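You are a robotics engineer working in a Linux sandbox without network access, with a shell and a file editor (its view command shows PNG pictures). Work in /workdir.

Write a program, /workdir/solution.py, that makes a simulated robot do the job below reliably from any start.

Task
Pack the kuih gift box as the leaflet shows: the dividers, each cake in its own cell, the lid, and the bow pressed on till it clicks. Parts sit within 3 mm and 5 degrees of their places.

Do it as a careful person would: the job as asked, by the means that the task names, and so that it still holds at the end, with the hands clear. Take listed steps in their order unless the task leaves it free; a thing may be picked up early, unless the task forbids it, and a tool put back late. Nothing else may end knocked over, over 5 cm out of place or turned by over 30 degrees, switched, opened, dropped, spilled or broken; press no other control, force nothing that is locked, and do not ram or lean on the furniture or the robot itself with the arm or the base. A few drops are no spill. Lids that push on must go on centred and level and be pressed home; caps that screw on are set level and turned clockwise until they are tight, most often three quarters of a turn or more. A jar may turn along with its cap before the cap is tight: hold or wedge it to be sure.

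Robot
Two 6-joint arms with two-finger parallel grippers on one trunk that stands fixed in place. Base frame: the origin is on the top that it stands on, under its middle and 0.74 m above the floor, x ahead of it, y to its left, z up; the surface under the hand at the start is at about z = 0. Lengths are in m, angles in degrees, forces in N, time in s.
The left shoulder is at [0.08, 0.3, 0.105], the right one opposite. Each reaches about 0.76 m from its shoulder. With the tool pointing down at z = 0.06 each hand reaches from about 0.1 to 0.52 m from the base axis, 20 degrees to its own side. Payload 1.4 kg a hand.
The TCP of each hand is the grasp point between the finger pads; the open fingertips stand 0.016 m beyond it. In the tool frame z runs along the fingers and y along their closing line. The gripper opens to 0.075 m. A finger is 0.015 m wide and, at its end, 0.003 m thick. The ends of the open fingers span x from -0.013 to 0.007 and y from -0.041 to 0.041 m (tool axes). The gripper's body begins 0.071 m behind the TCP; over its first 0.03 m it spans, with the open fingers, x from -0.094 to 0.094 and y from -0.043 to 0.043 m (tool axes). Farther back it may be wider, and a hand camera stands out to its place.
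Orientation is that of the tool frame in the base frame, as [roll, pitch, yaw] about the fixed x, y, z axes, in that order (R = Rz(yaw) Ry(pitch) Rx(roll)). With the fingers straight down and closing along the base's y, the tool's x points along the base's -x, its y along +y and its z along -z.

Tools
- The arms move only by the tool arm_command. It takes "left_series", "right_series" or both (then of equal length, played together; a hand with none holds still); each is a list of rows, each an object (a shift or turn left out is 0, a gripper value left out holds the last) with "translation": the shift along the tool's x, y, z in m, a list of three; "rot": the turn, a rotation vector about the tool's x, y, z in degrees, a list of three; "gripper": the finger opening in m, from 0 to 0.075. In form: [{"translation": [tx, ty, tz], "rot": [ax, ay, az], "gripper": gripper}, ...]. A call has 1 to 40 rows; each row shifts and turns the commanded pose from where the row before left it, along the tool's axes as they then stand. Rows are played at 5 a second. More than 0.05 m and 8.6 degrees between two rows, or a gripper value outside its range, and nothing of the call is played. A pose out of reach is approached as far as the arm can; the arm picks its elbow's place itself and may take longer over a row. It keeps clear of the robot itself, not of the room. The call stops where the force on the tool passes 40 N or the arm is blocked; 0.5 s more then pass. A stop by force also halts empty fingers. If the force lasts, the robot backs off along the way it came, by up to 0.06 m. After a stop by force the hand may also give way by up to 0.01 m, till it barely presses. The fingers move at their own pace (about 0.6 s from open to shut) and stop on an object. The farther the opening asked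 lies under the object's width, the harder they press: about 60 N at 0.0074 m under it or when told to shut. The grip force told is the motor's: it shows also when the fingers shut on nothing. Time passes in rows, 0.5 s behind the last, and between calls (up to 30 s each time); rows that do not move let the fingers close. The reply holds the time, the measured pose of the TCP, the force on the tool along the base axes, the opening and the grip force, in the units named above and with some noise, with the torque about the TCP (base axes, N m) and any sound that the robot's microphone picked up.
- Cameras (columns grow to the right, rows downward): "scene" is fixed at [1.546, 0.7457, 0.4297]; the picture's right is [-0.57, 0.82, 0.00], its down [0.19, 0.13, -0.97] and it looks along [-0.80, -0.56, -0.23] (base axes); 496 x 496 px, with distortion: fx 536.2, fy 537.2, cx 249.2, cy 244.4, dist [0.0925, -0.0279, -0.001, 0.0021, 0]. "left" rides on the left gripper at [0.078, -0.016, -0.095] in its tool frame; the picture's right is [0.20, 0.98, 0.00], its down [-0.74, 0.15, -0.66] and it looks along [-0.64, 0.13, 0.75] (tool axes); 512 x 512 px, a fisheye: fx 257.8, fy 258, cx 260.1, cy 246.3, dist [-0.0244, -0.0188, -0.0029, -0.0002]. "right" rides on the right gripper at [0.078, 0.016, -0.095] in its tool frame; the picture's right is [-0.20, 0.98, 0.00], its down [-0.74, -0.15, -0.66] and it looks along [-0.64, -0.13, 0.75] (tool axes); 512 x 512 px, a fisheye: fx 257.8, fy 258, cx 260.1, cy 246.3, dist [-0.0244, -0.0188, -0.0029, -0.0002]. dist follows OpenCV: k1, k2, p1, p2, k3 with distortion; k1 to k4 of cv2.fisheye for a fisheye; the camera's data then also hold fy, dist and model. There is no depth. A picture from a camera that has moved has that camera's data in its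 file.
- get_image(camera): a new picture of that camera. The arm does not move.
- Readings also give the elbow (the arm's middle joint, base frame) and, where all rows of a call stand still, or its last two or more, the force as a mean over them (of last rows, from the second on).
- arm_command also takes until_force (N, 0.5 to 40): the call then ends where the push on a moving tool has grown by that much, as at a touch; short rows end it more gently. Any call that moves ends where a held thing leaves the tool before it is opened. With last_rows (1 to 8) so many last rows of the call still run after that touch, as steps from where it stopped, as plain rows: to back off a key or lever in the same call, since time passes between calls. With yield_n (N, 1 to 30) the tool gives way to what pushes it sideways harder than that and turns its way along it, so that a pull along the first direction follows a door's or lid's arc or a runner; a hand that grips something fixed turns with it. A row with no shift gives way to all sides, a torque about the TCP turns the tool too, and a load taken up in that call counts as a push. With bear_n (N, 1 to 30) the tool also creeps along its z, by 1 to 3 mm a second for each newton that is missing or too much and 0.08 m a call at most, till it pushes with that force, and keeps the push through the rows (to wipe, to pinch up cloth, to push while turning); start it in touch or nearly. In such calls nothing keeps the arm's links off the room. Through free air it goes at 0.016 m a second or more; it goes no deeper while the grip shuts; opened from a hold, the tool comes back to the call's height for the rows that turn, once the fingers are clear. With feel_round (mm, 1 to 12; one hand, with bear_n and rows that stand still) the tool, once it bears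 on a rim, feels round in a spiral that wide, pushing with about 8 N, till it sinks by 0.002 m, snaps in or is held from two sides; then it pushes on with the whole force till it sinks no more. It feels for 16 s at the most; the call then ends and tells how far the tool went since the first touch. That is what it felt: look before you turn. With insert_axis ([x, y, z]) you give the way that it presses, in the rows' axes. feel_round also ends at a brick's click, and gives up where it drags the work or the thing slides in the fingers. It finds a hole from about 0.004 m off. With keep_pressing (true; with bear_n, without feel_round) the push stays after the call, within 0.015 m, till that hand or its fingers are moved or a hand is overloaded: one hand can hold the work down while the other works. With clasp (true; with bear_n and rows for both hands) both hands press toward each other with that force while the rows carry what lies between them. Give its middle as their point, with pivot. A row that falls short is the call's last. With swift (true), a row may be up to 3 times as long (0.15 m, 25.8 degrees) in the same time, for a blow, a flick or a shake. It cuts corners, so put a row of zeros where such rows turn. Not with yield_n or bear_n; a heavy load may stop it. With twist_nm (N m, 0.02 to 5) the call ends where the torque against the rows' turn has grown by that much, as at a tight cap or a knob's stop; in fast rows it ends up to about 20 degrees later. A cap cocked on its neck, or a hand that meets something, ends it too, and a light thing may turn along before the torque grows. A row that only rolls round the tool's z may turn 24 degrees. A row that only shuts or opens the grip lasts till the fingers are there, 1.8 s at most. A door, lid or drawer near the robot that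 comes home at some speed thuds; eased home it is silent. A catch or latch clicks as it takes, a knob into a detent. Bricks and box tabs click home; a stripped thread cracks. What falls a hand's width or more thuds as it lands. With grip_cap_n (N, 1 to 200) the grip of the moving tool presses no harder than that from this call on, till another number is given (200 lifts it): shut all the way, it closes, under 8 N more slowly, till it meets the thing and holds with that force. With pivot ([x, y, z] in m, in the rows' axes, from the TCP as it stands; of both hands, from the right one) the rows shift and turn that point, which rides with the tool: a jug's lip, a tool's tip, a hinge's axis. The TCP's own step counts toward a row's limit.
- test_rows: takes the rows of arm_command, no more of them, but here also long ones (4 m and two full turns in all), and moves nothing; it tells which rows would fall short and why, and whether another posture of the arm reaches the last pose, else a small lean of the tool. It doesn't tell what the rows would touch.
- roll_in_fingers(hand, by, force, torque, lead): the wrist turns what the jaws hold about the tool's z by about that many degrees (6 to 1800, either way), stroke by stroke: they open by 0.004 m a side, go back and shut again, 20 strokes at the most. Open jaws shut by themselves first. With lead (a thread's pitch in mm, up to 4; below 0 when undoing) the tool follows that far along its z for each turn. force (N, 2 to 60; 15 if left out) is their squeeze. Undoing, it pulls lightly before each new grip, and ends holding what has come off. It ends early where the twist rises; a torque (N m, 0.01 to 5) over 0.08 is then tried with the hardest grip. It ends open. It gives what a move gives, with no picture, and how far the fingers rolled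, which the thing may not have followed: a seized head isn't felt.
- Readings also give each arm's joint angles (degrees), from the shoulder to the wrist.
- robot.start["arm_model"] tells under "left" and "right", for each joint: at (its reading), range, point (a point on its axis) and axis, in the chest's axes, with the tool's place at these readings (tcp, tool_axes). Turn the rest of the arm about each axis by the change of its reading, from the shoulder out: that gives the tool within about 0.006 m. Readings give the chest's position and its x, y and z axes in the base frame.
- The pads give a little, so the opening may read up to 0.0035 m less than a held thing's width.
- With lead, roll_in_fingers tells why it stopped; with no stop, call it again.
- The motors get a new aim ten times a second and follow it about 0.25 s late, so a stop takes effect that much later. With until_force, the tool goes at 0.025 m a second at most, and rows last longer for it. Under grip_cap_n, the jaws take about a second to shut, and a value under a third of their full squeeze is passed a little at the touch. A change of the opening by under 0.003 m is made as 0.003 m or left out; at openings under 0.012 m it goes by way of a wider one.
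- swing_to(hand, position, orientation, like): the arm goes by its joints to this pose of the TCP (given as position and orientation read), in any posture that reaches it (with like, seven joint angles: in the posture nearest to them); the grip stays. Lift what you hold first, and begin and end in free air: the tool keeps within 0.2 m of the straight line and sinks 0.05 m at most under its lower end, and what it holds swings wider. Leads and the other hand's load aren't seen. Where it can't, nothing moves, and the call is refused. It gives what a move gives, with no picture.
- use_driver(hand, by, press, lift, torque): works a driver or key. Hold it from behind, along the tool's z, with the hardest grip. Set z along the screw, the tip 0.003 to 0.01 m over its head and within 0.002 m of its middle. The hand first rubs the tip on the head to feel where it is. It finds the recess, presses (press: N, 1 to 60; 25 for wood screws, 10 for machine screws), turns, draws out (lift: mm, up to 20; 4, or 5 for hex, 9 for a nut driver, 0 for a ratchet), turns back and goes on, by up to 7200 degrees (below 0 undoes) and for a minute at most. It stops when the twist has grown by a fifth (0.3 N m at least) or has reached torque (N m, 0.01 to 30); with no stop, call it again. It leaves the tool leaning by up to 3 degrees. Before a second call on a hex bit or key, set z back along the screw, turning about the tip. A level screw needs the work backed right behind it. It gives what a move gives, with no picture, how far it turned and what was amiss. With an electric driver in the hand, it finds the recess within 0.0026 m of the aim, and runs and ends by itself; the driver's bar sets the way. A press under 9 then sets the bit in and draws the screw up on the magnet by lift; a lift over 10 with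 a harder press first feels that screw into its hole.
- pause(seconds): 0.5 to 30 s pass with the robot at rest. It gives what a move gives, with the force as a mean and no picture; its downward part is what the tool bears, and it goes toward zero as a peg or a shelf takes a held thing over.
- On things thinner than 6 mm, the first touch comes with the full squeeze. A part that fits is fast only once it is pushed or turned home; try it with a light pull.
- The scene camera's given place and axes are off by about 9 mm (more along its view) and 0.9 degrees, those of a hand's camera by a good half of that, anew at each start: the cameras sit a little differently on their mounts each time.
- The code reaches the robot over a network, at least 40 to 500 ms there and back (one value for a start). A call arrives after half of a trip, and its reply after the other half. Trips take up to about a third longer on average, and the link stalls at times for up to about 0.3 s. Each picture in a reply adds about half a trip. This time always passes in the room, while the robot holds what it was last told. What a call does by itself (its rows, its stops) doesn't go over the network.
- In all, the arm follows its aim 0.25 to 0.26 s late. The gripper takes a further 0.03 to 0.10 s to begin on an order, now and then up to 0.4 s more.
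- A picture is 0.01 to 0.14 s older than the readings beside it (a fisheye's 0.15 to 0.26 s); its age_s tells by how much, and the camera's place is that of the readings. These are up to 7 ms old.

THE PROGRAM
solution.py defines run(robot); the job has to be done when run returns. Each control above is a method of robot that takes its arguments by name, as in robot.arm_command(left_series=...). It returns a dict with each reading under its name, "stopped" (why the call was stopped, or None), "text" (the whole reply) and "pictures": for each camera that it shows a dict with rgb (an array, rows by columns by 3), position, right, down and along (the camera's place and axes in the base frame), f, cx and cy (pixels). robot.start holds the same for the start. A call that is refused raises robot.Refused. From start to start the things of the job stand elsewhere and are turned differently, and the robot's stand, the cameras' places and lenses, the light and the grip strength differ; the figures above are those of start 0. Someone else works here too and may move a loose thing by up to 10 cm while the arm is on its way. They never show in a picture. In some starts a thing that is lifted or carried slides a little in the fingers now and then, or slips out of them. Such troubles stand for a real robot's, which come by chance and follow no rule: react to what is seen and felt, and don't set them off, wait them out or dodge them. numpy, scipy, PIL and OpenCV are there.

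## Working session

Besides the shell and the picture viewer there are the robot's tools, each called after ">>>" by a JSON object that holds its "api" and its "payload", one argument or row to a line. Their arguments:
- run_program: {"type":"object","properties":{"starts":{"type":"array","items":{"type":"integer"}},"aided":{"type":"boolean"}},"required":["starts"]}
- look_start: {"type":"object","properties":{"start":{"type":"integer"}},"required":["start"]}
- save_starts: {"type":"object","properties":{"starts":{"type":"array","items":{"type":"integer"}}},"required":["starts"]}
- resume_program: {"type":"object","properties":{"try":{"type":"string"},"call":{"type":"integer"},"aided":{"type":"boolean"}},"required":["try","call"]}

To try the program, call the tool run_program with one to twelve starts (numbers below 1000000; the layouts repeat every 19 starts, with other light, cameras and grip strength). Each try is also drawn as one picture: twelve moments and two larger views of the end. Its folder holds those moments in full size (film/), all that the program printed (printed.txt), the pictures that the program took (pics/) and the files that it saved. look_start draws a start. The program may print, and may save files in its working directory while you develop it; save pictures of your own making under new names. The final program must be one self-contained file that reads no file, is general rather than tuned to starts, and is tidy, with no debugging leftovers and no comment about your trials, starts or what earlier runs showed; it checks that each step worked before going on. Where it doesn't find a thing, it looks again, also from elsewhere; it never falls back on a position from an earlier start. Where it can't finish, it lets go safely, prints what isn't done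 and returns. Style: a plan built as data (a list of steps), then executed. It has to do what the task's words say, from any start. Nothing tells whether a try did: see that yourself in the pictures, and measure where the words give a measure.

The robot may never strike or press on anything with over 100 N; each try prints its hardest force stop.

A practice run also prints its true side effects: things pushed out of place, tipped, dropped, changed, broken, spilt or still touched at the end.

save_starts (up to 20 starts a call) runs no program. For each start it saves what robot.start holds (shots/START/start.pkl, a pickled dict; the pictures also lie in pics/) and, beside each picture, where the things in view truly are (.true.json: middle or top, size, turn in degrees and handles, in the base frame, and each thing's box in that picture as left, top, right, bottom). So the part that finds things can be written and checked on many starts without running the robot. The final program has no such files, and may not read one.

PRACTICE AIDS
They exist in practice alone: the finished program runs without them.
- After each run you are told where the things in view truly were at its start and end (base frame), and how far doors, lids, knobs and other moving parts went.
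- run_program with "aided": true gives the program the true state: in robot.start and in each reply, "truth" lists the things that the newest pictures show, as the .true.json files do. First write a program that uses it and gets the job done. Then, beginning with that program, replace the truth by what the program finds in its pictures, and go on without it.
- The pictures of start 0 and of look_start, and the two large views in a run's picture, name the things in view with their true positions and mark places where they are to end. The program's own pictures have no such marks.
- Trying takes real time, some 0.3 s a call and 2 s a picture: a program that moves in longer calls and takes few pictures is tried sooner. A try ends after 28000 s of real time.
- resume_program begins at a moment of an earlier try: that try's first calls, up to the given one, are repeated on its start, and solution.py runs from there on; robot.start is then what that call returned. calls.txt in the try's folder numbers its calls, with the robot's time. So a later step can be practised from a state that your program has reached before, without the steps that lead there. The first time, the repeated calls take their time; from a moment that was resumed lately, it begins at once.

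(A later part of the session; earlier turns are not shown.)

```bash
cd /workdir/dev; cat src/f_arm.py src/g_world.py src/e_eye.py
```

```text
# ---------------------------------------------------------------- moving

class Setback(Exception):
    """A move or a check did not go as meant; the things in doubt are looked for and the step is tried afresh."""

    def __init__(self, what, *doubted):
        super().__init__(what)
        self.doubted = doubted


FRICTION = np.array([.14, .35, .13, .2, .22, .17]) * DEG     # how far each joint trails its command
STIFFNESS = 550                                              # of the arm in touch (N a metre)


class Arm(Eye):
    """One arm. Poses are true ones in the base frame, except aim: the commanded pose, as the robot reads it."""

    def __init__(self, robot, belief, side):
        super().__init__(belief, side, robot.start)
        self.robot, self.aim, self.lead = robot, self.told(robot.start), np.zeros(6)
        self.held, self.reply, self.clicks, self.shunned = None, robot.start, 0, []
        self.camera_y = round(self.camera.local[1, 3] / MM)

    @property
    def q(self):
        return self.flange.q

    @property
    def pose(self):
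        return self.tool.pose

    @property
    def force(self):
        return np.array(self.reply.get(self.side + '_mean force', self.reply[self.side + '_ft_force']))

    @property
    def squeeze(self):
        return self.reply[self.side + '_grip_force']

    def joints_for(self, poses):
        return self.flange.joints_for(poses)

    def strain(self, q):
        """How awkward each posture is: 0 at best, infinite where a joint is at its end or the reach runs out."""
        room = np.minimum(q - self.chain.low, self.chain.high - q) / DEG
        room[..., 2] = np.minimum(room[..., 2], (q[..., 2] / DEG - 10) / 2)
        dislike = sum(6 * np.exp(-(norm(q - shunned) / .25) ** 2) for shunned in self.shunned)
        return np.where(room.min(-1) > 1, (4 / (np.maximum(room, 1) + 3)).sum(-1) - .4 + dislike, np.inf)

    def balls(self, q, opening=None):
        """Balls that fill the hand and the arm's links in each posture."""
        opening = self.opening if opening is None else opening
        hand = carry(self.flange.pose_at(q), hand_balls(round(opening / MM), self.camera_y))
        parts = np.array([0, .4, .7, 1, 1.2, 1.45, 1.7, 2, 2.5])
        links = np.maximum(1 - abs(parts[:, None] - np.arange(4)), 0) @ self.chain.links(q)
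        radii = np.broadcast_to(np.array([50, 40, 40, 55, 65, 55, 45, 42, 42])[:, None] * MM, links.shape[:-1] + (1,))
        return np.concatenate([hand, np.concatenate([links, radii], -1)], -2)

    def send(self, poses, grip=None, **options):
        """Commands these poses, one a row; tells why the robot stopped short, if it did."""
        steps = untwist(inv(np.r_[[self.aim], poses[:-1]]) @ poses)
        rows = [dict(translation=step[:3].tolist(), rot=(step[3:] / DEG).tolist()) for step in steps]
        if grip is not None:
            rows[0]['gripper'] = float(np.clip(grip, 0, .075))
        for first in range(0, len(rows), 40):
            self.reply = self.robot.arm_command(**{self.side + '_series': rows[first:first + 40]}, **options)
            self.aim = poses[min(first + 40, len(rows)) - 1]
            self.moved(self.chain.joints(self.told(self.reply)))
            self.opening = self.reply[self.side + '_width']
            self.clicks += any(sound in str(self.reply.get('heard')) for sound in ('snap', 'click'))
            balked = 'out of reach' in self.reply['text']
            if balked:
                self.shunned.append(self.chain.joints(poses[-1]))
            if self.reply['stopped'] or balked:
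                self.aim, self.lead = self.told(self.reply), np.zeros(6)
                return self.reply['stopped'] or 'out of reach'

    def follow(self, path, stride, free=False, **options):
        """Moves through these postures by at most stride a row, leading each joint by its friction."""
        path = np.r_[[self.q], path]
        fine = np.concatenate([np.linspace(a, b, 12)[1:] for a, b in zip(path, path[1:])])
        start, leads = self.chain.joints(self.aim), [self.lead]
        for change in np.diff(fine, axis=0, prepend=path[:1]):
            leads.append(np.clip(leads[-1] + 3 * change, -FRICTION, FRICTION))
        fine = np.r_[[start], fine + leads[1:] + np.linspace(1, 0, len(fine))[:, None] * (start - self.q - self.lead)]
        poses = self.chain.tool(fine)
        steps = untwist(inv(poses[:-1]) @ poses[1:])
        way = np.r_[0, np.cumsum(np.maximum(norm(steps[:, :3]) / stride,
                                            norm(steps[:, 3:]) / min(stride * 5, 7.5 * DEG)) + 1e-9)]
        marks = np.linspace(0, way[-1], int(way[-1]) + 2)[1:]
        if way[-1] > 2:
            marks = np.r_[marks[0] / 3, marks[:-1], marks[-1] - marks[0] / 3, marks[-1]]
        rows = np.stack([np.interp(marks, way, joint) for joint in fine.T], -1)
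        rows = np.r_[rows, rows[-1:].repeat(2 * free, 0)]
        self.lead = leads[-1]
        stopped = self.send(self.chain.tool(rows), **options)
        if free and not stopped:
            self.aim = self.chain.tool(rows[-1] + .3 * (self.q + self.lead - rows[-1]))
        return stopped

    def line(self, *goals, stride=.01, **options):
        """Moves the tool straight to each of these poses in turn."""
        poses = [between(a, b, np.linspace(0, 1, 9)[1:]) for a, b in zip([self.pose, *goals], goals)]
        path = self.joints_for(np.concatenate(poses) @ inv(self.tool.local))
        if path[-1, 2] < 2 * DEG or (path[3:] < self.chain.low).any() or (path[3:] > self.chain.high).any():
            raise Setback('the way is out of reach')
        return self.follow(path, stride, **options)

    def miss(self, goal, lever=.04):
        """How far the tool is from a pose; height counts half, a turn as it shows at the end of the lever."""
        return np.hypot(norm((goal - self.pose)[:3, 3] * [1, 1, .5]), lever * apart(goal, self.pose)[1])

    def settle(self, goal, within=.8 * MM, lever=.04):
        """Brings the tool to rest closely at a pose in free air."""
        for _ in range(5):
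            if self.miss(goal, lever) < within:
                return
            if self.line(goal, free=True) or (self.pose - goal)[2, 3] > 5 * MM and self.force[2] > 10:
                raise Setback('the hand met something')

    def press(self, force):
        """Leans straight down, harder and harder, till the tool bears this force or something clicks."""
        clicks = self.clicks
        for _ in range(16):
            depth = np.clip((force + 2 - self.force[2]) / STIFFNESS, 3 * MM, 8 * MM)
            if self.send((shift(z=-depth) @ self.aim)[None].repeat(3, 0)) or self.clicks > clicks or self.force[2] > force:
                break
        self.send(between(self.aim, shift(z=-2 * MM) @ self.told(self.reply), [.25, .5, .75, 1]))
        return self.clicks > clicks

    def grip(self, opening, force=200):
        """Moves the fingers till they rest, pressing with no more than this force."""
        self.send(self.aim[None].repeat(2 if force > 8 else 5, 0), grip=opening, grip_cap_n=force)
        for _ in range(4):
            before = self.opening
            if abs(before - opening) < 1.6 * MM or self.squeeze > min(force, 40) * .7:
                break
            self.send(self.aim[None].repeat(2, 0))
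            if abs(self.opening - before) < .4 * MM:
                break
# ---------------------------------------------------------------- the table

STOCK = ['box', 'tray', 'rack', 'leaflet', 'lid', 'bow', 'red cake'] + 2 * [
    'yellow divider', 'white divider', 'pink cake', 'yellow cake', 'blue cake', 'green cake']
CELL = 6 * MM
GRID = np.stack(np.meshgrid(np.arange(-.05, 1.05, CELL), np.arange(-.75, .75, CELL), indexing='ij'), -1)
ROUGH = spread(15, 15, .5, .1, .1, 12)          # how well a thing's pose is known when it is first spotted
ASKEW = spread(3, 3, 3, 3, 3, 3)
IN_SLOTS = spread(.4, 1.5, 3, 1, 2, 1)
IN_RACK = spread(2, .5, .3, .5, .1, .3)
SNUG = spread(.3, .3, .3, .1, .1, .3)


class World:
    """Both arms, and everything on the table as far as it is known."""

    def __init__(self, robot):
        self.robot, self.belief = robot, Belief()
        self.arms = [Arm(robot, self.belief, side) for side in ('left', 'right')]
        self.things = [Thing(self.belief, kind) for kind in STOCK]
        self.box, self.tray, self.rack, self.leaflet, self.lid, self.bow = self.things[:6]
        self.probe = Node(self.belief, None, np.eye(4), ROUGH)
        self.bare = np.zeros(GRID.shape[:2], bool)
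        self.looks = 0

    def found(self, *but):
        return [thing for thing in self.things if thing.found and thing not in but]

    def contents(self, *holders):
        return [thing for thing in self.found() if thing.parent in holders]

    def other(self, arm):
        return self.arms[arm is self.arms[0]]

    def look(self, arm, *wanted):
        """Takes a picture with this hand, follows the things that are known and seeks those that are not.

        Tells whether the wanted things were all seen in it.
        """
        arm.take(self.robot.get_image(camera=arm.side)['pictures'][arm.side], arm.held is None)
        self.looks += 1
        self.mask_robot(arm)
        if arm.held:
            arm.held.squeeze(arm.opening)
        eye = arm.camera.pose[:3, 3]
        things = [thing for thing in self.things if not self.covered(thing)]
        for thing in sorted(things, key=lambda t: (t is not self.box, -t.shape.radius / norm(t.pose[:3, 3] - eye))):
            if thing.found:
                self.track(arm, thing, thing in wanted)
        for holder in (self.box, self.rack):
            if sum(part.seen == self.looks for part in self.contents(holder)) > 2:
                holder.missed, holder.seen, holder.merit = False, self.looks, 1.
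        for thing in things:
            if not thing.found:
                self.seek(arm, thing, .64)
            elif (thing.missed or thing in wanted and thing.merit < .8) and thing.parent is None:
                self.seek(arm, thing, max(.72, thing.merit + .06))
        self.chart(arm)
        return all(thing.seen == self.looks for thing in wanted)

    def mask_robot(self, arm):
        view, seen_from, other = arm.view, inv(arm.camera.pose), self.other(arm)
        view.cover(TRUNK, seen_from)
        for *centre, radius in carry(seen_from, other.balls(other.q)):
            size = np.arcsin(min((radius + .012) / norm(centre), 1)) * view.focus[0] * 1.15
            cv2.circle(view.clear, view.project(np.array(centre)).round().astype(int).tolist(), int(size), 0, -1)

    def judge(self, arm, node, shape, others, slack):
        """Matches a shape near a node's pose, and rates the match by its edges and its tints."""
        match = arm.match(node, shape, others, slack)
        pose = inv(arm.camera.pose) @ node.pose @ twist(match.offset)
        match.area, match.agrees = arm.view.agreement(shape, pose, arm.scene(others))
        match.merit = min((match.share + min(match.agrees, .9)) / 2, match.share + .17) * (match.length > 60)
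        return match

    def blur(self, thing):
        return BLUR * dict(tray=8, leaflet=8, rack=4).get(thing.kind, 1)

    def covered(self, thing):
        return self.lid.parent is self.box and self.box in (thing, thing.parent) and thing not in (self.lid, self.bow)

    def holder(self, thing):
        return next((arm for arm in self.arms if arm.held is thing), None)

    def slack(self, thing):
        """How far a thing may have moved unnoticed, by where it is."""
        if self.holder(thing):
            return thing.play()
        return dict(divider=IN_SLOTS, lid=ASKEW, bow=ASKEW).get(thing.family, NUDGE) if thing.parent is self.box else NUDGE

    def track(self, arm, thing, wanted):
        """Refines a thing's pose if the picture shows it, and marks it as missed if it should but does not."""
        slack = self.slack(thing)
        match = self.judge(arm, thing, thing.shape, self.found(thing), slack / 3)
        believed = best = thing.local
        for sunk in (0, .009, .018) if self.holder(thing) else (0,):
            if wanted and match.merit < (.65 if sunk else .8):
                thing.local = believed @ shift(z=-sunk)
                wide = self.judge(arm, thing, thing.shape, self.found(thing), 2.5 * slack)
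                if wide.merit > max(match.merit + .1, .72) and wide.length > .6 * match.length:
                    match, best = wide, thing.local
                    self.belief.loosen(thing, 2.5 * slack)
        thing.local = best
        thing.merit = match.merit
        if match.merit > .62 or match.share > .45 + 30 / (match.length + 1):
            arm.accept(thing, match, self.blur(thing), slack)
            thing.missed, thing.seen = False, self.looks
        elif match.area > 400 and match.length > 90 and match.merit < .45 or match.area > 150 and match.agrees < .25:
            thing.missed = thing is not self.leaflet and (wanted or arm.held is not self.lid)

    def unexplained(self, arm, thing, others):
        """The pixels that show neither the robot nor a known thing that could be taken for this one."""
        view, clear = arm.view, arm.view.clear
        view.clear = clear.copy()
        for known in others:
            if not known.missed and known not in (self.box, self.lid) and (known is not self.tray or 'cake' not in thing.kind):
                view.cover(known.shape, inv(arm.camera.pose) @ known.pose, 2)
        free, view.clear = view.clear, clear
        return free

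    def places(self, step):
        places = GRID[::step, ::step].reshape(-1, 2)
        if self.leaflet.found:
            places = places[(places - self.leaflet.pose[:2, 3]) @ self.leaflet.pose[:2, 0] > -.25]
        return places

    def seek(self, arm, thing, least):
        """Looks for a thing anywhere in the picture, and takes the best match with more than the least merit."""
        kind = thing.kind
        if 'divider' in kind and not self.rack.found or 'cake' in kind and not self.tray.found:
            return
        others = [other for other in self.found(thing) if other.parent is not thing]
        shape, look, best = SHAPES[kind], LOOKS[kind], None
        if thing is self.rack:
            load = [(part.kind, part.local) for part in self.contents(thing)] if thing.found else SLOTS
            shape, look = rack_shape(load), LOOKS['full rack'] if len(load) > 2 else look
        places = self.places(3 if thing is self.leaflet else 2 if thing in (self.box, self.tray) else 1)
        for pose, score in arm.view.spot(look, arm.camera.pose, self.unexplained(arm, thing, others), places, 4):
            if norm(pose[:3, 3] - arm.camera.pose[:3, 3]) > .8 or thing is self.leaflet and score < .68:
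                continue
            for turn in [0] if look[0] or kind in ('bow', 'red cake') else [0, 30, 60]:
                guess = pose @ flat(0, 0, turn * DEG, self.level(kind, pose))
                self.probe.put(None, guess, ROUGH)
                match = self.judge(arm, self.probe, shape, others, SNUG)
                fit = guess @ twist(match.offset)
                if DEBUG and kind in DEBUG:
                    print('   seek', kind, fit[:2, 3].round(2), 'sc %.2f sh %.2f len %d area %d agr %.2f' % (score, match.share, match.length, match.area, match.agrees))
                if match.merit > least and not any(twin.kind == kind and norm((twin.pose - fit)[:3, 3]) < .015 for twin in others):
                    least, best = match.merit, (guess, match)
            if least > .88:
                break
        if best:
            known, yaw = thing.found, yaw_of(thing.pose)
            thing.put(None, best[0], ROUGH)
            arm.accept(thing, best[1], self.blur(thing))
            if known:
                thing.relabel(np.round((yaw - yaw_of(thing.pose)) / thing.period) * thing.period)
            thing.found, thing.missed, thing.seen, thing.merit = True, False, self.looks, least
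            if thing is self.rack and not known:
                self.fill_rack()

    def fill_rack(self):
        for kind, slot in SLOTS:
            divider = next(thing for thing in self.things if thing.kind == kind and not thing.found)
            divider.put(self.rack, self.rack.pose @ slot, IN_RACK)
            divider.found = True

    def level(self, kind, pose):
        """The height of what a thing of this kind stands on at this place."""
        levels = [(self.lid, LID_SEAT + LID_TOP)] * (kind == 'bow' and self.covered(self.box))
        for holder, height in levels + [(self.tray, 4 * MM), (self.box, FLOOR)]:
            if holder.found and holder.kind != kind and (abs((inv(holder.pose) @ pose)[:2, 3]) < holder.shape.high[0]).all():
                return height
        return 0.

    def chart(self, arm):
        """Notes the spots of the table that this picture shows to be bare."""
        if any(thing.seen == self.looks for thing in self.things):
            points = apply(inv(arm.camera.pose), np.insert(GRID, 2, 0, -1))
            bare = cv2.erode(arm.view.tints['table'] * arm.view.clear, np.ones((5, 5)))
            self.bare |= (arm.view.sample(bare, arm.view.project(points)) > .8) & (norm(points) < .7)

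    @staticmethod
    def cells(points):
        """Where points lie on the grid, as pixels."""
        return ((points[..., :2] - GRID[0, 0]) / CELL)[..., ::-1]

    def floor_plan(self, *but, balls=()):
        """For each spot of the grid, how far it is from the table's edge, the things on it and these balls."""
        def fill(image, points):
            return cv2.fillConvexPoly(image, cv2.convexHull(self.cells(points).round().astype(np.int32)), 1)

        standing = [apply(thing.pose, thing.bulk.corners[0]) for thing in self.found() if thing.parent is None]
        spanned, taken = np.zeros((2, *self.bare.shape), np.uint8)
        self.bare |= cv2.dilate(fill(spanned, np.concatenate(standing)), np.ones((9, 9))) > 0
        for thing in self.found(*but):
            for corners in thing.bulk.corners * (thing.parent not in but):
                fill(taken, apply(thing.pose, corners))
        for ball in balls:
            if ball[2] - ball[3] < RIM + 8 * MM:
                cv2.circle(taken, self.cells(ball).round().astype(int).tolist(), round(ball[3] / CELL), 1, -1)
        table = cv2.morphologyEx(self.bare.astype(np.uint8), cv2.MORPH_CLOSE, np.ones((15, 15)))
        taken[TRUNK.gap(np.eye(4), np.insert(GRID, [2, 2], .02, -1)[..., None, :]) < 0] = 1
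        return cv2.distanceTransform(table * (1 - taken), cv2.DIST_L2, 5) * CELL
IN_PADS = spread(3, .4, 3, .5, 3, .5)           # how far a held thing may slide unnoticed, in the tool's axes


class Thing(Node):
    """A thing on the table. Its pose counts once it is found; it is missed while it is not seen where it was."""

    def __init__(self, belief, kind):
        super().__init__(belief, None, np.eye(4), np.zeros(6))
        self.kind, self.shape, self.bulk = kind, SHAPES[kind], BULKS[kind]
        self.found, self.missed, self.seen, self.merit = False, False, -2, 0.
        self.family, self.taken_at, self.home = kind.split()[-1], None, None
        self.period = PERIODS.get(kind, 90) * DEG

    def put(self, parent, pose, sigma):
        super().put(parent, pose, sigma)
        self.shape = (TOPS if isinstance(parent, Thing) and self.kind in TOPS else SHAPES)[self.kind]

    def play(self):
        """The ways in which a held thing may slide in the pads, in its own axes; the lid may also spin."""
        return np.c_[adjoint(inv(self.local)) * IN_PADS, spread(.3, .3, .3, .1, .1, 3 * (self.kind == 'lid')) * np.eye(6)]

    def squeeze(self, opening):
        """A cake or the bow gives way between the pads."""
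        if self.family in ('cake', 'bow'):
            shape = SHAPES[self.kind]
            self.shape = shape.squeezed(self.local[1, :3], np.clip(opening / 2 / shape.high[1], .5, 1))


GROUND = Shape([('table', brick((-1500, 1500), (-1500, 1500), (-10, 0)))])
WOBBLE = spread(.6, .6, .6, .15, .15, .15)      # what the arm's model leaves unexplained in a new posture
BLUR = spread(.25, .25, .25, .12, .12, .12)     # what a match gets wrong however clear the picture is
NUDGE = spread(3, 3, .3, .1, .1, 3)             # how far a resting thing may have been pushed unnoticed


class Eye:
    """One hand's tool and camera as nodes of the filter."""

    def __init__(self, belief, side, start):
        self.belief, self.side = belief, side
        self.chain = Chain(start['arm_model'][side], np.round(start['chest position'], 3))
        picture = start['pictures'][side]
        axes = np.array([picture['right'], picture['down'], picture['along']]).T
        read = self.told(start)
        self.flange = Flange(belief, self.chain, self.chain.joints(read))
        self.tool = Node(belief, self.flange, np.eye(4), WOBBLE)
        mount = inv(read) @ frame(picture['position'], Rotation.from_matrix(axes).as_matrix())
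        self.camera = Node(belief, self.tool, mount, spread(3.5, 3.5, 3.5, .5, .5, .5))
        self.opening, self.balance, self.view = start[side + '_width'], PALETTE[0], None

    def told(self, reply):
        turn = Rotation.from_euler('xyz', reply[self.side + '_orientation'], degrees=True)
        return frame(reply[self.side + '_position'], turn.as_matrix())

    def moved(self, q):
        """Takes in new motor angles: the gears' play changes sides and the unexplained error fades."""
        flange, change = self.flange, q - self.flange.q
        flange.q, flange.lash = q, np.clip(flange.lash - change[0], -flange.LASH, flange.LASH)
        keep = np.exp(-norm(change) / .6)
        self.tool.local = twist(keep * untwist(self.tool.local))
        self.belief.loosen(self.tool, WOBBLE * np.sqrt(1 - keep ** 2), keep)

    def take(self, picture, empty):
        """Makes a picture the current view; empty fingers in it tell how the camera sits."""
        self.view = View(picture, self.camera.pose, self.balance)
        self.balance, hand = self.view.balance, hand_shape(round(self.opening / MM * 2) / 2)
        self.fingers = None
        if empty:
            self.fingers = match = self.match(self.tool, hand, [], spread(.3, .3, .3, .1, .1, .1))
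            if match.share > .5:
                self.accept(self.tool, match, spread(.5, .3, .5, .5, .5, .5))
        self.view.cover(hand, inv(self.camera.local))

    def relation(self, node):
        """How a node's pose as the camera sees it depends on the filter's state."""
        return adjoint(inv(node.pose)) @ (node.jacobian() - self.camera.jacobian())

    def scene(self, things):
        seen_from = inv(self.camera.pose)
        return [(GROUND, seen_from)] + [(thing.shape, seen_from @ thing.pose) for thing in things]

    def match(self, node, shape, others, slack):
        J = self.relation(node)
        doubt = J @ self.belief.cover @ J.T + covariance(slack)
        return Match(self.view, shape, inv(self.camera.pose) @ node.pose, doubt, self.scene(others))

    def accept(self, node, match, blur=BLUR, slack=None):
        """Feeds a match to the filter. One that disagrees with it is put down to the thing having moved."""
        J, soften = self.relation(node), np.linalg.inv(np.eye(6) + match.weight * blur ** 2)
        weight, pull = soften @ match.weight, soften @ match.pull
        doubt = J @ self.belief.cover @ J.T
        scaled = np.linalg.solve(np.eye(6) + weight @ doubt, pull)
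        rest = match.offset - doubt @ scaled
        match.surprise = scaled @ doubt @ scaled + rest @ weight @ rest
        if slack is not None and match.surprise > 20:
            self.belief.loosen(node, slack)
        self.belief.fuse(J, weight, pull)
```

```bash
cd /workdir/dev; cat src/h_moves.py; cat src/d_belief.py
```

```text
# ---------------------------------------------------------------- getting about

def leaning(tilt):
    """The tool pointing down and ahead along x, tilted by so many degrees from upright."""
    return about(1, np.pi - np.asarray(tilt) * DEG)


def raised(poses, up, back=0.):
    return shift(z=up) @ poses @ shift(z=-back)


def stance(arm, heading, out, up, tilt):
    """The posture with the TCP at this heading (degrees), distance and height from the arm's base."""
    return arm.chain.joints(frame(arm.chain.base) @ about(2, np.asarray(heading) * DEG) @ shift(out, 0, up) @ leaning(tilt))


TUCKED = (.2, .32, 45)
# Where each hand looks from when things are sought: heading toward the other arm, distance, height, tilt.
LOOKOUTS = [(0, .22, .32, 45), (35, .28, .25, 22), (65, .27, .25, 22), (35, .3, .32, 50), (-10, .28, .25, 22)]
FAR_LOOKOUTS = [(heading, out, up, tilt) for out, up, tilt in ((.45, .2, 40), (.3, .17, 10), (.56, .16, 45))
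                for heading in (20, 45, -5, 70, -30, 90)]
TRAVEL = np.array([.45, .35, .3, .2, .15, .1])      # roughly how far each joint carries the hand (m a radian)


class Mover(World):
    """Moves the arms so that they keep clear of everything."""

    def __init__(self, robot):
        super().__init__(robot)
        self.dice = np.random.default_rng(1)

    def room(self, arm, q, opening=None, but=(), load=None, alone=False):
        """The least gap between the arm in each posture, with its load, and anything else."""
        balls, other = arm.balls(q, opening), self.other(arm)
        hand, own = balls[..., :-9, :], balls[..., -9:-6, :]
        balls = np.delete(balls, -9, -2)
        if load is not None:
            balls = np.concatenate([carry(arm.flange.pose_at(q) @ load[1], load[0].bulk.balls), balls], -2)
        theirs = other.balls(other.q)[np.r_[0, 1, -25:0]]
        gaps = [(balls[..., 2] - balls[..., 3]).min(-1), TRUNK.gap(np.eye(4), np.delete(balls, [-8, -7], -2))]
        for some, more, spare in [(hand, own, .01)] + [(balls[..., ::2, :], theirs, .05)] * (not alone):
            apart = norm(some[..., :, None, :3] - more[..., None, :, :3]) - some[..., 3:] - more[..., None, :, 3]
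            gaps.append(apart.min((-1, -2)) - spare)
        for thing in self.found(arm.held, *but):
            gaps.append(thing.bulk.gap(thing.pose, balls) - .008 * (thing is self.leaflet))
        return np.min(gaps, 0)

    def route(self, arm, goal, margin=.014):
        """The shortest clear way to a posture over straight stretches of the joints, or None."""
        load = arm.held and (arm.held, arm.held.local)
        ends = np.array([arm.q, goal])
        tools, rooms = arm.flange.pose_at(ends), self.room(arm, ends, load=load)
        lifted = [arm.joints_for(raised(tools, up, back)) for up, back in ((.02, .02), (.04, 0), (.05, .05), (.1, .05), (.15, .15))]
        headings = np.sort(ends[:, 0]) / DEG + [-40, 40]
        drawn = stance(arm, *self.dice.uniform([headings[0], .2, .1, 10], [headings[1], .55, .35, 55], (40, 4)).T)
        drawn[:, 4:] = self.dice.random((40, 1)) * ends[self.dice.integers(2, size=40), 4:]
        stops = np.concatenate([*lifted, stance(arm, ends[:, 0] / DEG, *TUCKED), drawn])
        stops = stops[np.isfinite(arm.strain(stops))]
        stops = np.r_[ends, stops[self.room(arm, stops, load=load) > margin]]
        lengths = norm((stops[:, None] - stops) * TRAVEL) + .03
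        checked = set()
        while True:
            before = dijkstra(lengths, indices=1, return_predecessors=True)[1]
            if before[0] < 0:
                return None
            way = [0]
            while way[-1] != 1:
                way.append(before[way[-1]])
            for a, b in set(zip(way, way[1:])) - checked:
                q = np.linspace(stops[a], stops[b], int(lengths[a, b] / .012) + 2)
                away = norm(arm.flange.pose_at(q)[:, None, :3, 3] - tools[:, :3, 3])
                if (self.room(arm, q, load=load) < np.minimum((rooms - MM + .15 * away).min(1), margin)).any():
                    lengths[a, b] = lengths[b, a] = 0
                    break
                checked.add((a, b))
            else:
                return stops[way[1:]]

    def go(self, arm, goal, grip=None):
        """Travels to a posture."""
        way = self.route(arm, goal)
        if way is None:
            raise Setback('no clear way')
        for q in way:
            if arm.follow([q], .025 if arm.held else .04, free=True, grip=grip):
                raise Setback('the arm was stopped on its way')

    def park(self, arm):
        """Tucks an arm in, turned away from the other one."""
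        q = stance(arm, np.array([40, 25, 10, -5, -20, -35]) * np.sign(arm.chain.base[1]), *TUCKED)
        q = q[np.argmax(np.minimum(self.room(arm, q), .025))]
        if norm(q - arm.q) > .1:
            self.go(arm, q)

    def use(self, arm):
        """Gets the other arm out of this one's way."""
        self.park(self.other(arm))
        return arm

    def rise(self):
        """Lifts both hands from where they start, before anything is known of the table."""
        for arm in self.arms:
            arm.follow([stance(arm, arm.q[0] / DEG, *place) for place in ((.33, .2, 15), (.22, .32, 45))], .04)

    def complete(self):
        return all(thing.found and not thing.missed for thing in self.things)

    def scan(self, lookouts, done):
        """Looks from one lookout after the other until done says so."""
        for arm in self.arms:
            for k, (heading, *place) in enumerate(lookouts):
                q = stance(arm, -heading * np.sign(arm.chain.base[1]), *place)
                if done():
                    return True
                if np.isfinite(arm.strain(q)) and self.room(arm, q, .075) > .02 and self.route(arm, q) is not None:
                    self.go(arm, q, grip=(.075, .05, .03, .015)[k % 4])
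                    self.look(arm)
            self.go(arm, stance(arm, 0, *TUCKED))
        return done()

    def vantages(self, arm, point):
        """Postures from which this hand's camera has the point in free view, the best first."""
        heading = np.arctan2(*(point - arm.chain.base)[1::-1])
        turn, tilt, far = self.dice.uniform([-40, 0, .2], [40, 55, .5], (300, 3)).T
        poses = (frame(point) @ about(2, heading + turn * DEG) @ leaning(tilt)
                 @ frame(far[:, None] * [.25, 0, -.97] - arm.camera.local[:3, 3]))
        q = arm.joints_for(poses)
        cost = arm.strain(q) + 8 * far + tilt / 60 + self.dice.random(300) * .5
        best = np.argsort(cost)[:min(40, np.isfinite(cost).sum())]
        best = best[self.room(arm, q[best]) > .025]
        return [(cost[k], arm, q[k]) for k in best]

    def inspect(self, thing):
        """Looks at a thing from close by, from elsewhere if need be, and at last all over the table."""
        for _ in range(3):
            choices = [choice for arm in self.arms for choice in self.vantages(arm, thing.pose[:3, 3])[:1]]
            if choices:
                _, arm, q = min(choices, key=lambda choice: choice[0])
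                self.go(self.use(arm), q)
                if self.look(arm, thing):
                    return
        thing.missed = True
        if thing.parent is self.box:
            thing.put(None, thing.pose, ROUGH)
        if not any(self.scan(lookouts, lambda: not thing.missed) for lookouts in (LOOKOUTS, FAR_LOOKOUTS)):
            raise Setback(f'the {thing.kind} is nowhere to be seen')

    def survey(self):
        """Finds everything, and learns on the way how the arms and cameras truly stand."""
        self.scan(LOOKOUTS, lambda: False)
        if self.leaflet.found:
            self.scan(FAR_LOOKOUTS, lambda: all(thing.found for thing in self.things))
        missing = [thing.kind for thing in self.things if not thing.found]
        if missing:
            raise Setback('not found: ' + ', '.join(missing))
# ---------------------------------------------------------------- what is known

class Belief:
    """One Kalman filter over the errors of both arms, their cameras and the places of all things."""

    def __init__(self):
        self.cover, self.members = np.zeros((0, 0)), []

    def join(self, member, sigma):
        known = len(self.cover)
        self.cover = np.pad(self.cover, (0, len(sigma)))
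        self.members.append(member)
        member.slot = slice(known, len(self.cover))
        self.loosen(member, sigma)

    def loosen(self, member, sigma, keep=1.):
        """Adds doubt to a member's part of the state; keep is how much of the old error lasts."""
        self.cover[member.slot] *= keep
        self.cover[:, member.slot] *= keep
        self.cover[member.slot, member.slot] += covariance(sigma)

    def fuse(self, J, weight, pull):
        """Takes in a measurement of J @ state that is given in information form."""
        PJ = self.cover @ J.T
        gain = PJ @ np.linalg.inv(np.eye(len(J)) + weight @ J @ PJ)
        self.cover = self.cover - gain @ weight @ PJ.T
        self.cover = (self.cover + self.cover.T) / 2
        for member in self.members:
            member.correct(gain[member.slot] @ pull)


class Node:
    """A pose that is held relative to a parent node (None: the robot's base frame)."""

    def __init__(self, belief, parent, local, sigma):
        self.belief, self.parent, self.local = belief, parent, local
        belief.join(self, sigma)

    @property
    def pose(self):
        return self.local if self.parent is None else self.parent.pose @ self.local

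    def jacobian(self):
        """How the node moves, as a twist in the base frame, with each number of the filter's state."""
        J = np.zeros((6, len(self.belief.cover))) if self.parent is None else self.parent.jacobian()
        J[:, self.slot] += adjoint(self.pose)
        return J

    def correct(self, change):
        self.local = self.local @ twist(change)

    def relabel(self, turn):
        """Turns the node's axes about their z, as a symmetric thing allows."""
        cover, A = self.belief.cover, adjoint(about(2, -turn))
        self.local = self.local @ about(2, turn)
        cover[self.slot] = A @ cover[self.slot]
        cover[:, self.slot] = cover[:, self.slot] @ A.T

    def put(self, parent, pose, sigma):
        """Starts afresh at this pose in the base frame, riding on another parent."""
        self.parent, self.local = parent, pose if parent is None else inv(parent.pose) @ pose
        self.belief.loosen(self, sigma, keep=0)


class Chain:
    """An arm's nominal kinematics, in closed form and for stacks of poses.

    Joints: heading, shoulder (from upright), elbow (from straight), wrist pitch, wrist yaw, roll.
    """

    def __init__(self, model, chest):
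        joints = [0, 1, 3, 4, 5, 6]
        points, axes = np.array(model['point'])[joints] + chest, np.array(model['axis'])[joints]
        tool = frame(np.array(model['tcp']) + chest, np.array(model['tool_axes']).T)
        wrist = points[5] + axes[5] * ((points[4] - points[5]) @ axes[5])
        self.base = points[0] * [1, 1, 0]
        self.shoulder = np.array([norm((points[1] - points[0])[:2]), points[1, 2]])
        self.lengths = norm(np.diff([*points[1:4], wrist], axis=0))
        self.tip = (tool[:3, 3] - wrist) @ tool[:3, :3]
        sense = np.sign([axes[0, 2], 1, 1, 1, axes[4] @ tool[:3, 0], axes[5] @ tool[:3, 2]])
        travel = (np.array(model['range']).T - model['at'])[:, joints] * DEG
        self.low, self.high = np.sort(self.joints(tool) + sense * travel, axis=0)

    def joints(self, tool):
        """The joint angles for a tool pose; the elbow is straight (0) where it is out of reach."""
        wrist = tool[..., :3, 3] - tool[..., :3, :3] @ self.tip - self.base
        heading = np.arctan2(wrist[..., 1], wrist[..., 0])
        M = about(2, -heading) @ tool
        pitch = np.arctan2(M[..., 0, 2], M[..., 2, 2]) % (2 * np.pi)
        upper, fore, last = self.lengths
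        r = norm(wrist[..., :2]) - self.shoulder[0] - last * np.sin(pitch)
        z = wrist[..., 2] - self.shoulder[1] - last * np.cos(pitch)
        elbow = np.arccos(np.clip((r * r + z * z - upper ** 2 - fore ** 2) / (2 * upper * fore), -1, 1))
        lean = np.arctan2(r, z) - np.arctan2(fore * np.sin(elbow), upper + fore * np.cos(elbow))
        return np.stack([heading, lean, elbow, pitch - lean - elbow, -np.arcsin(np.clip(M[..., 1, 2], -1, 1)),
                         np.arctan2(M[..., 1, 0], M[..., 1, 1])], -1)

    def links(self, q):
        """The places of the shoulder, the elbow and the two wrist joints."""
        angles = np.cumsum(q[..., 1:4], -1)
        steps = self.lengths[:, None] * np.stack([np.sin(angles), np.cos(angles)], -1)
        r, z = np.moveaxis(self.shoulder + np.tri(4, 3, -1) @ steps, -1, 0)
        return self.base + np.stack([r * np.cos(q[..., :1]), r * np.sin(q[..., :1]), z], -1)

    def tool(self, q):
        turn = about(2, q[..., 0]) @ about(1, q[..., 1:4].sum(-1)) @ about(0, q[..., 4]) @ about(2, q[..., 5])
        return frame(self.links(q)[..., 3, :]) @ turn @ frame(self.tip)

    def loads(self, q):
        """The weight's torque on each joint (N m), roughly."""
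        links, heading = self.links(q), np.stack([np.cos(q[..., 0]), np.sin(q[..., 0])], -1)
        hand = apply(self.tool(q), [(-.03, 0, -.09)])
        r = (np.concatenate([links, hand], -2)[..., :2] * heading[..., None, :]).sum(-1)
        weights = np.array([0, 10, 7, 6, 7])
        return np.stack([(r[..., k + 1:] - r[..., k:k + 1]) @ weights[k + 1:] for k in range(3)], -1)


class Flange:
    """The tool as it truly stands for given motor angles: joint offsets, sag and a shifted base."""

    LASH = .08 * DEG

    def __init__(self, belief, chain, q):
        self.chain, self.q, self.lash = chain, q, 0.
        self.base = Node(belief, None, frame(chain.base + [.0028, 0, -.0018]) @ about(1, -.75 * DEG),
                         spread(2, 2, 2, .2, .2, .1))
        self.errors = np.array([0, .2, -.3, 0, 0, 0, .05, .055, .3]) * DEG
        belief.join(self, np.array([.5, .4, .4, 2.8, 1.5, 1.8, .03, .03, .1]) * DEG)
        # The arm is set up so that joint offsets leave the TCP in place when it points down at mid reach.
        middle = chain.joints(frame(chain.base + [.33, 0, .1]) @ about(1, np.pi))
        self.pinned = (chain.tool(middle + 1e-6 * np.eye(6)) - chain.tool(middle))[:, :3, 3].T / 1e-6

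    def correct(self, change):
        self.errors = self.errors + change

    def bent(self, q):
        """True minus read joint angles."""
        return self.errors[:6] + (self.errors[6:] * self.chain.loads(q)) @ np.eye(3, 6, 1) + self.lash * np.eye(6)[0]

    def mounting(self):
        return self.base.pose @ frame(-self.chain.base - self.pinned @ self.errors[:6])

    def pose_at(self, q):
        return self.mounting() @ self.chain.tool(q + self.bent(q))

    def joints_for(self, pose):
        q = self.chain.joints(inv(self.mounting()) @ pose)
        return q - self.bent(q - self.bent(q))

    @property
    def pose(self):
        return self.pose_at(self.q)

    def jacobian(self):
        poses = self.mounting() @ self.chain.tool(self.q + self.bent(self.q) + 1e-6 * np.eye(7, 6, -1))
        screws = untwist(poses[1:] @ inv(poses[0])).T / 1e-6
        J = self.base.jacobian()
        J[:, self.slot] = np.c_[screws - np.eye(6, 3) @ self.pinned, screws[:, 1:4] * self.chain.loads(self.q)]
        return J
```

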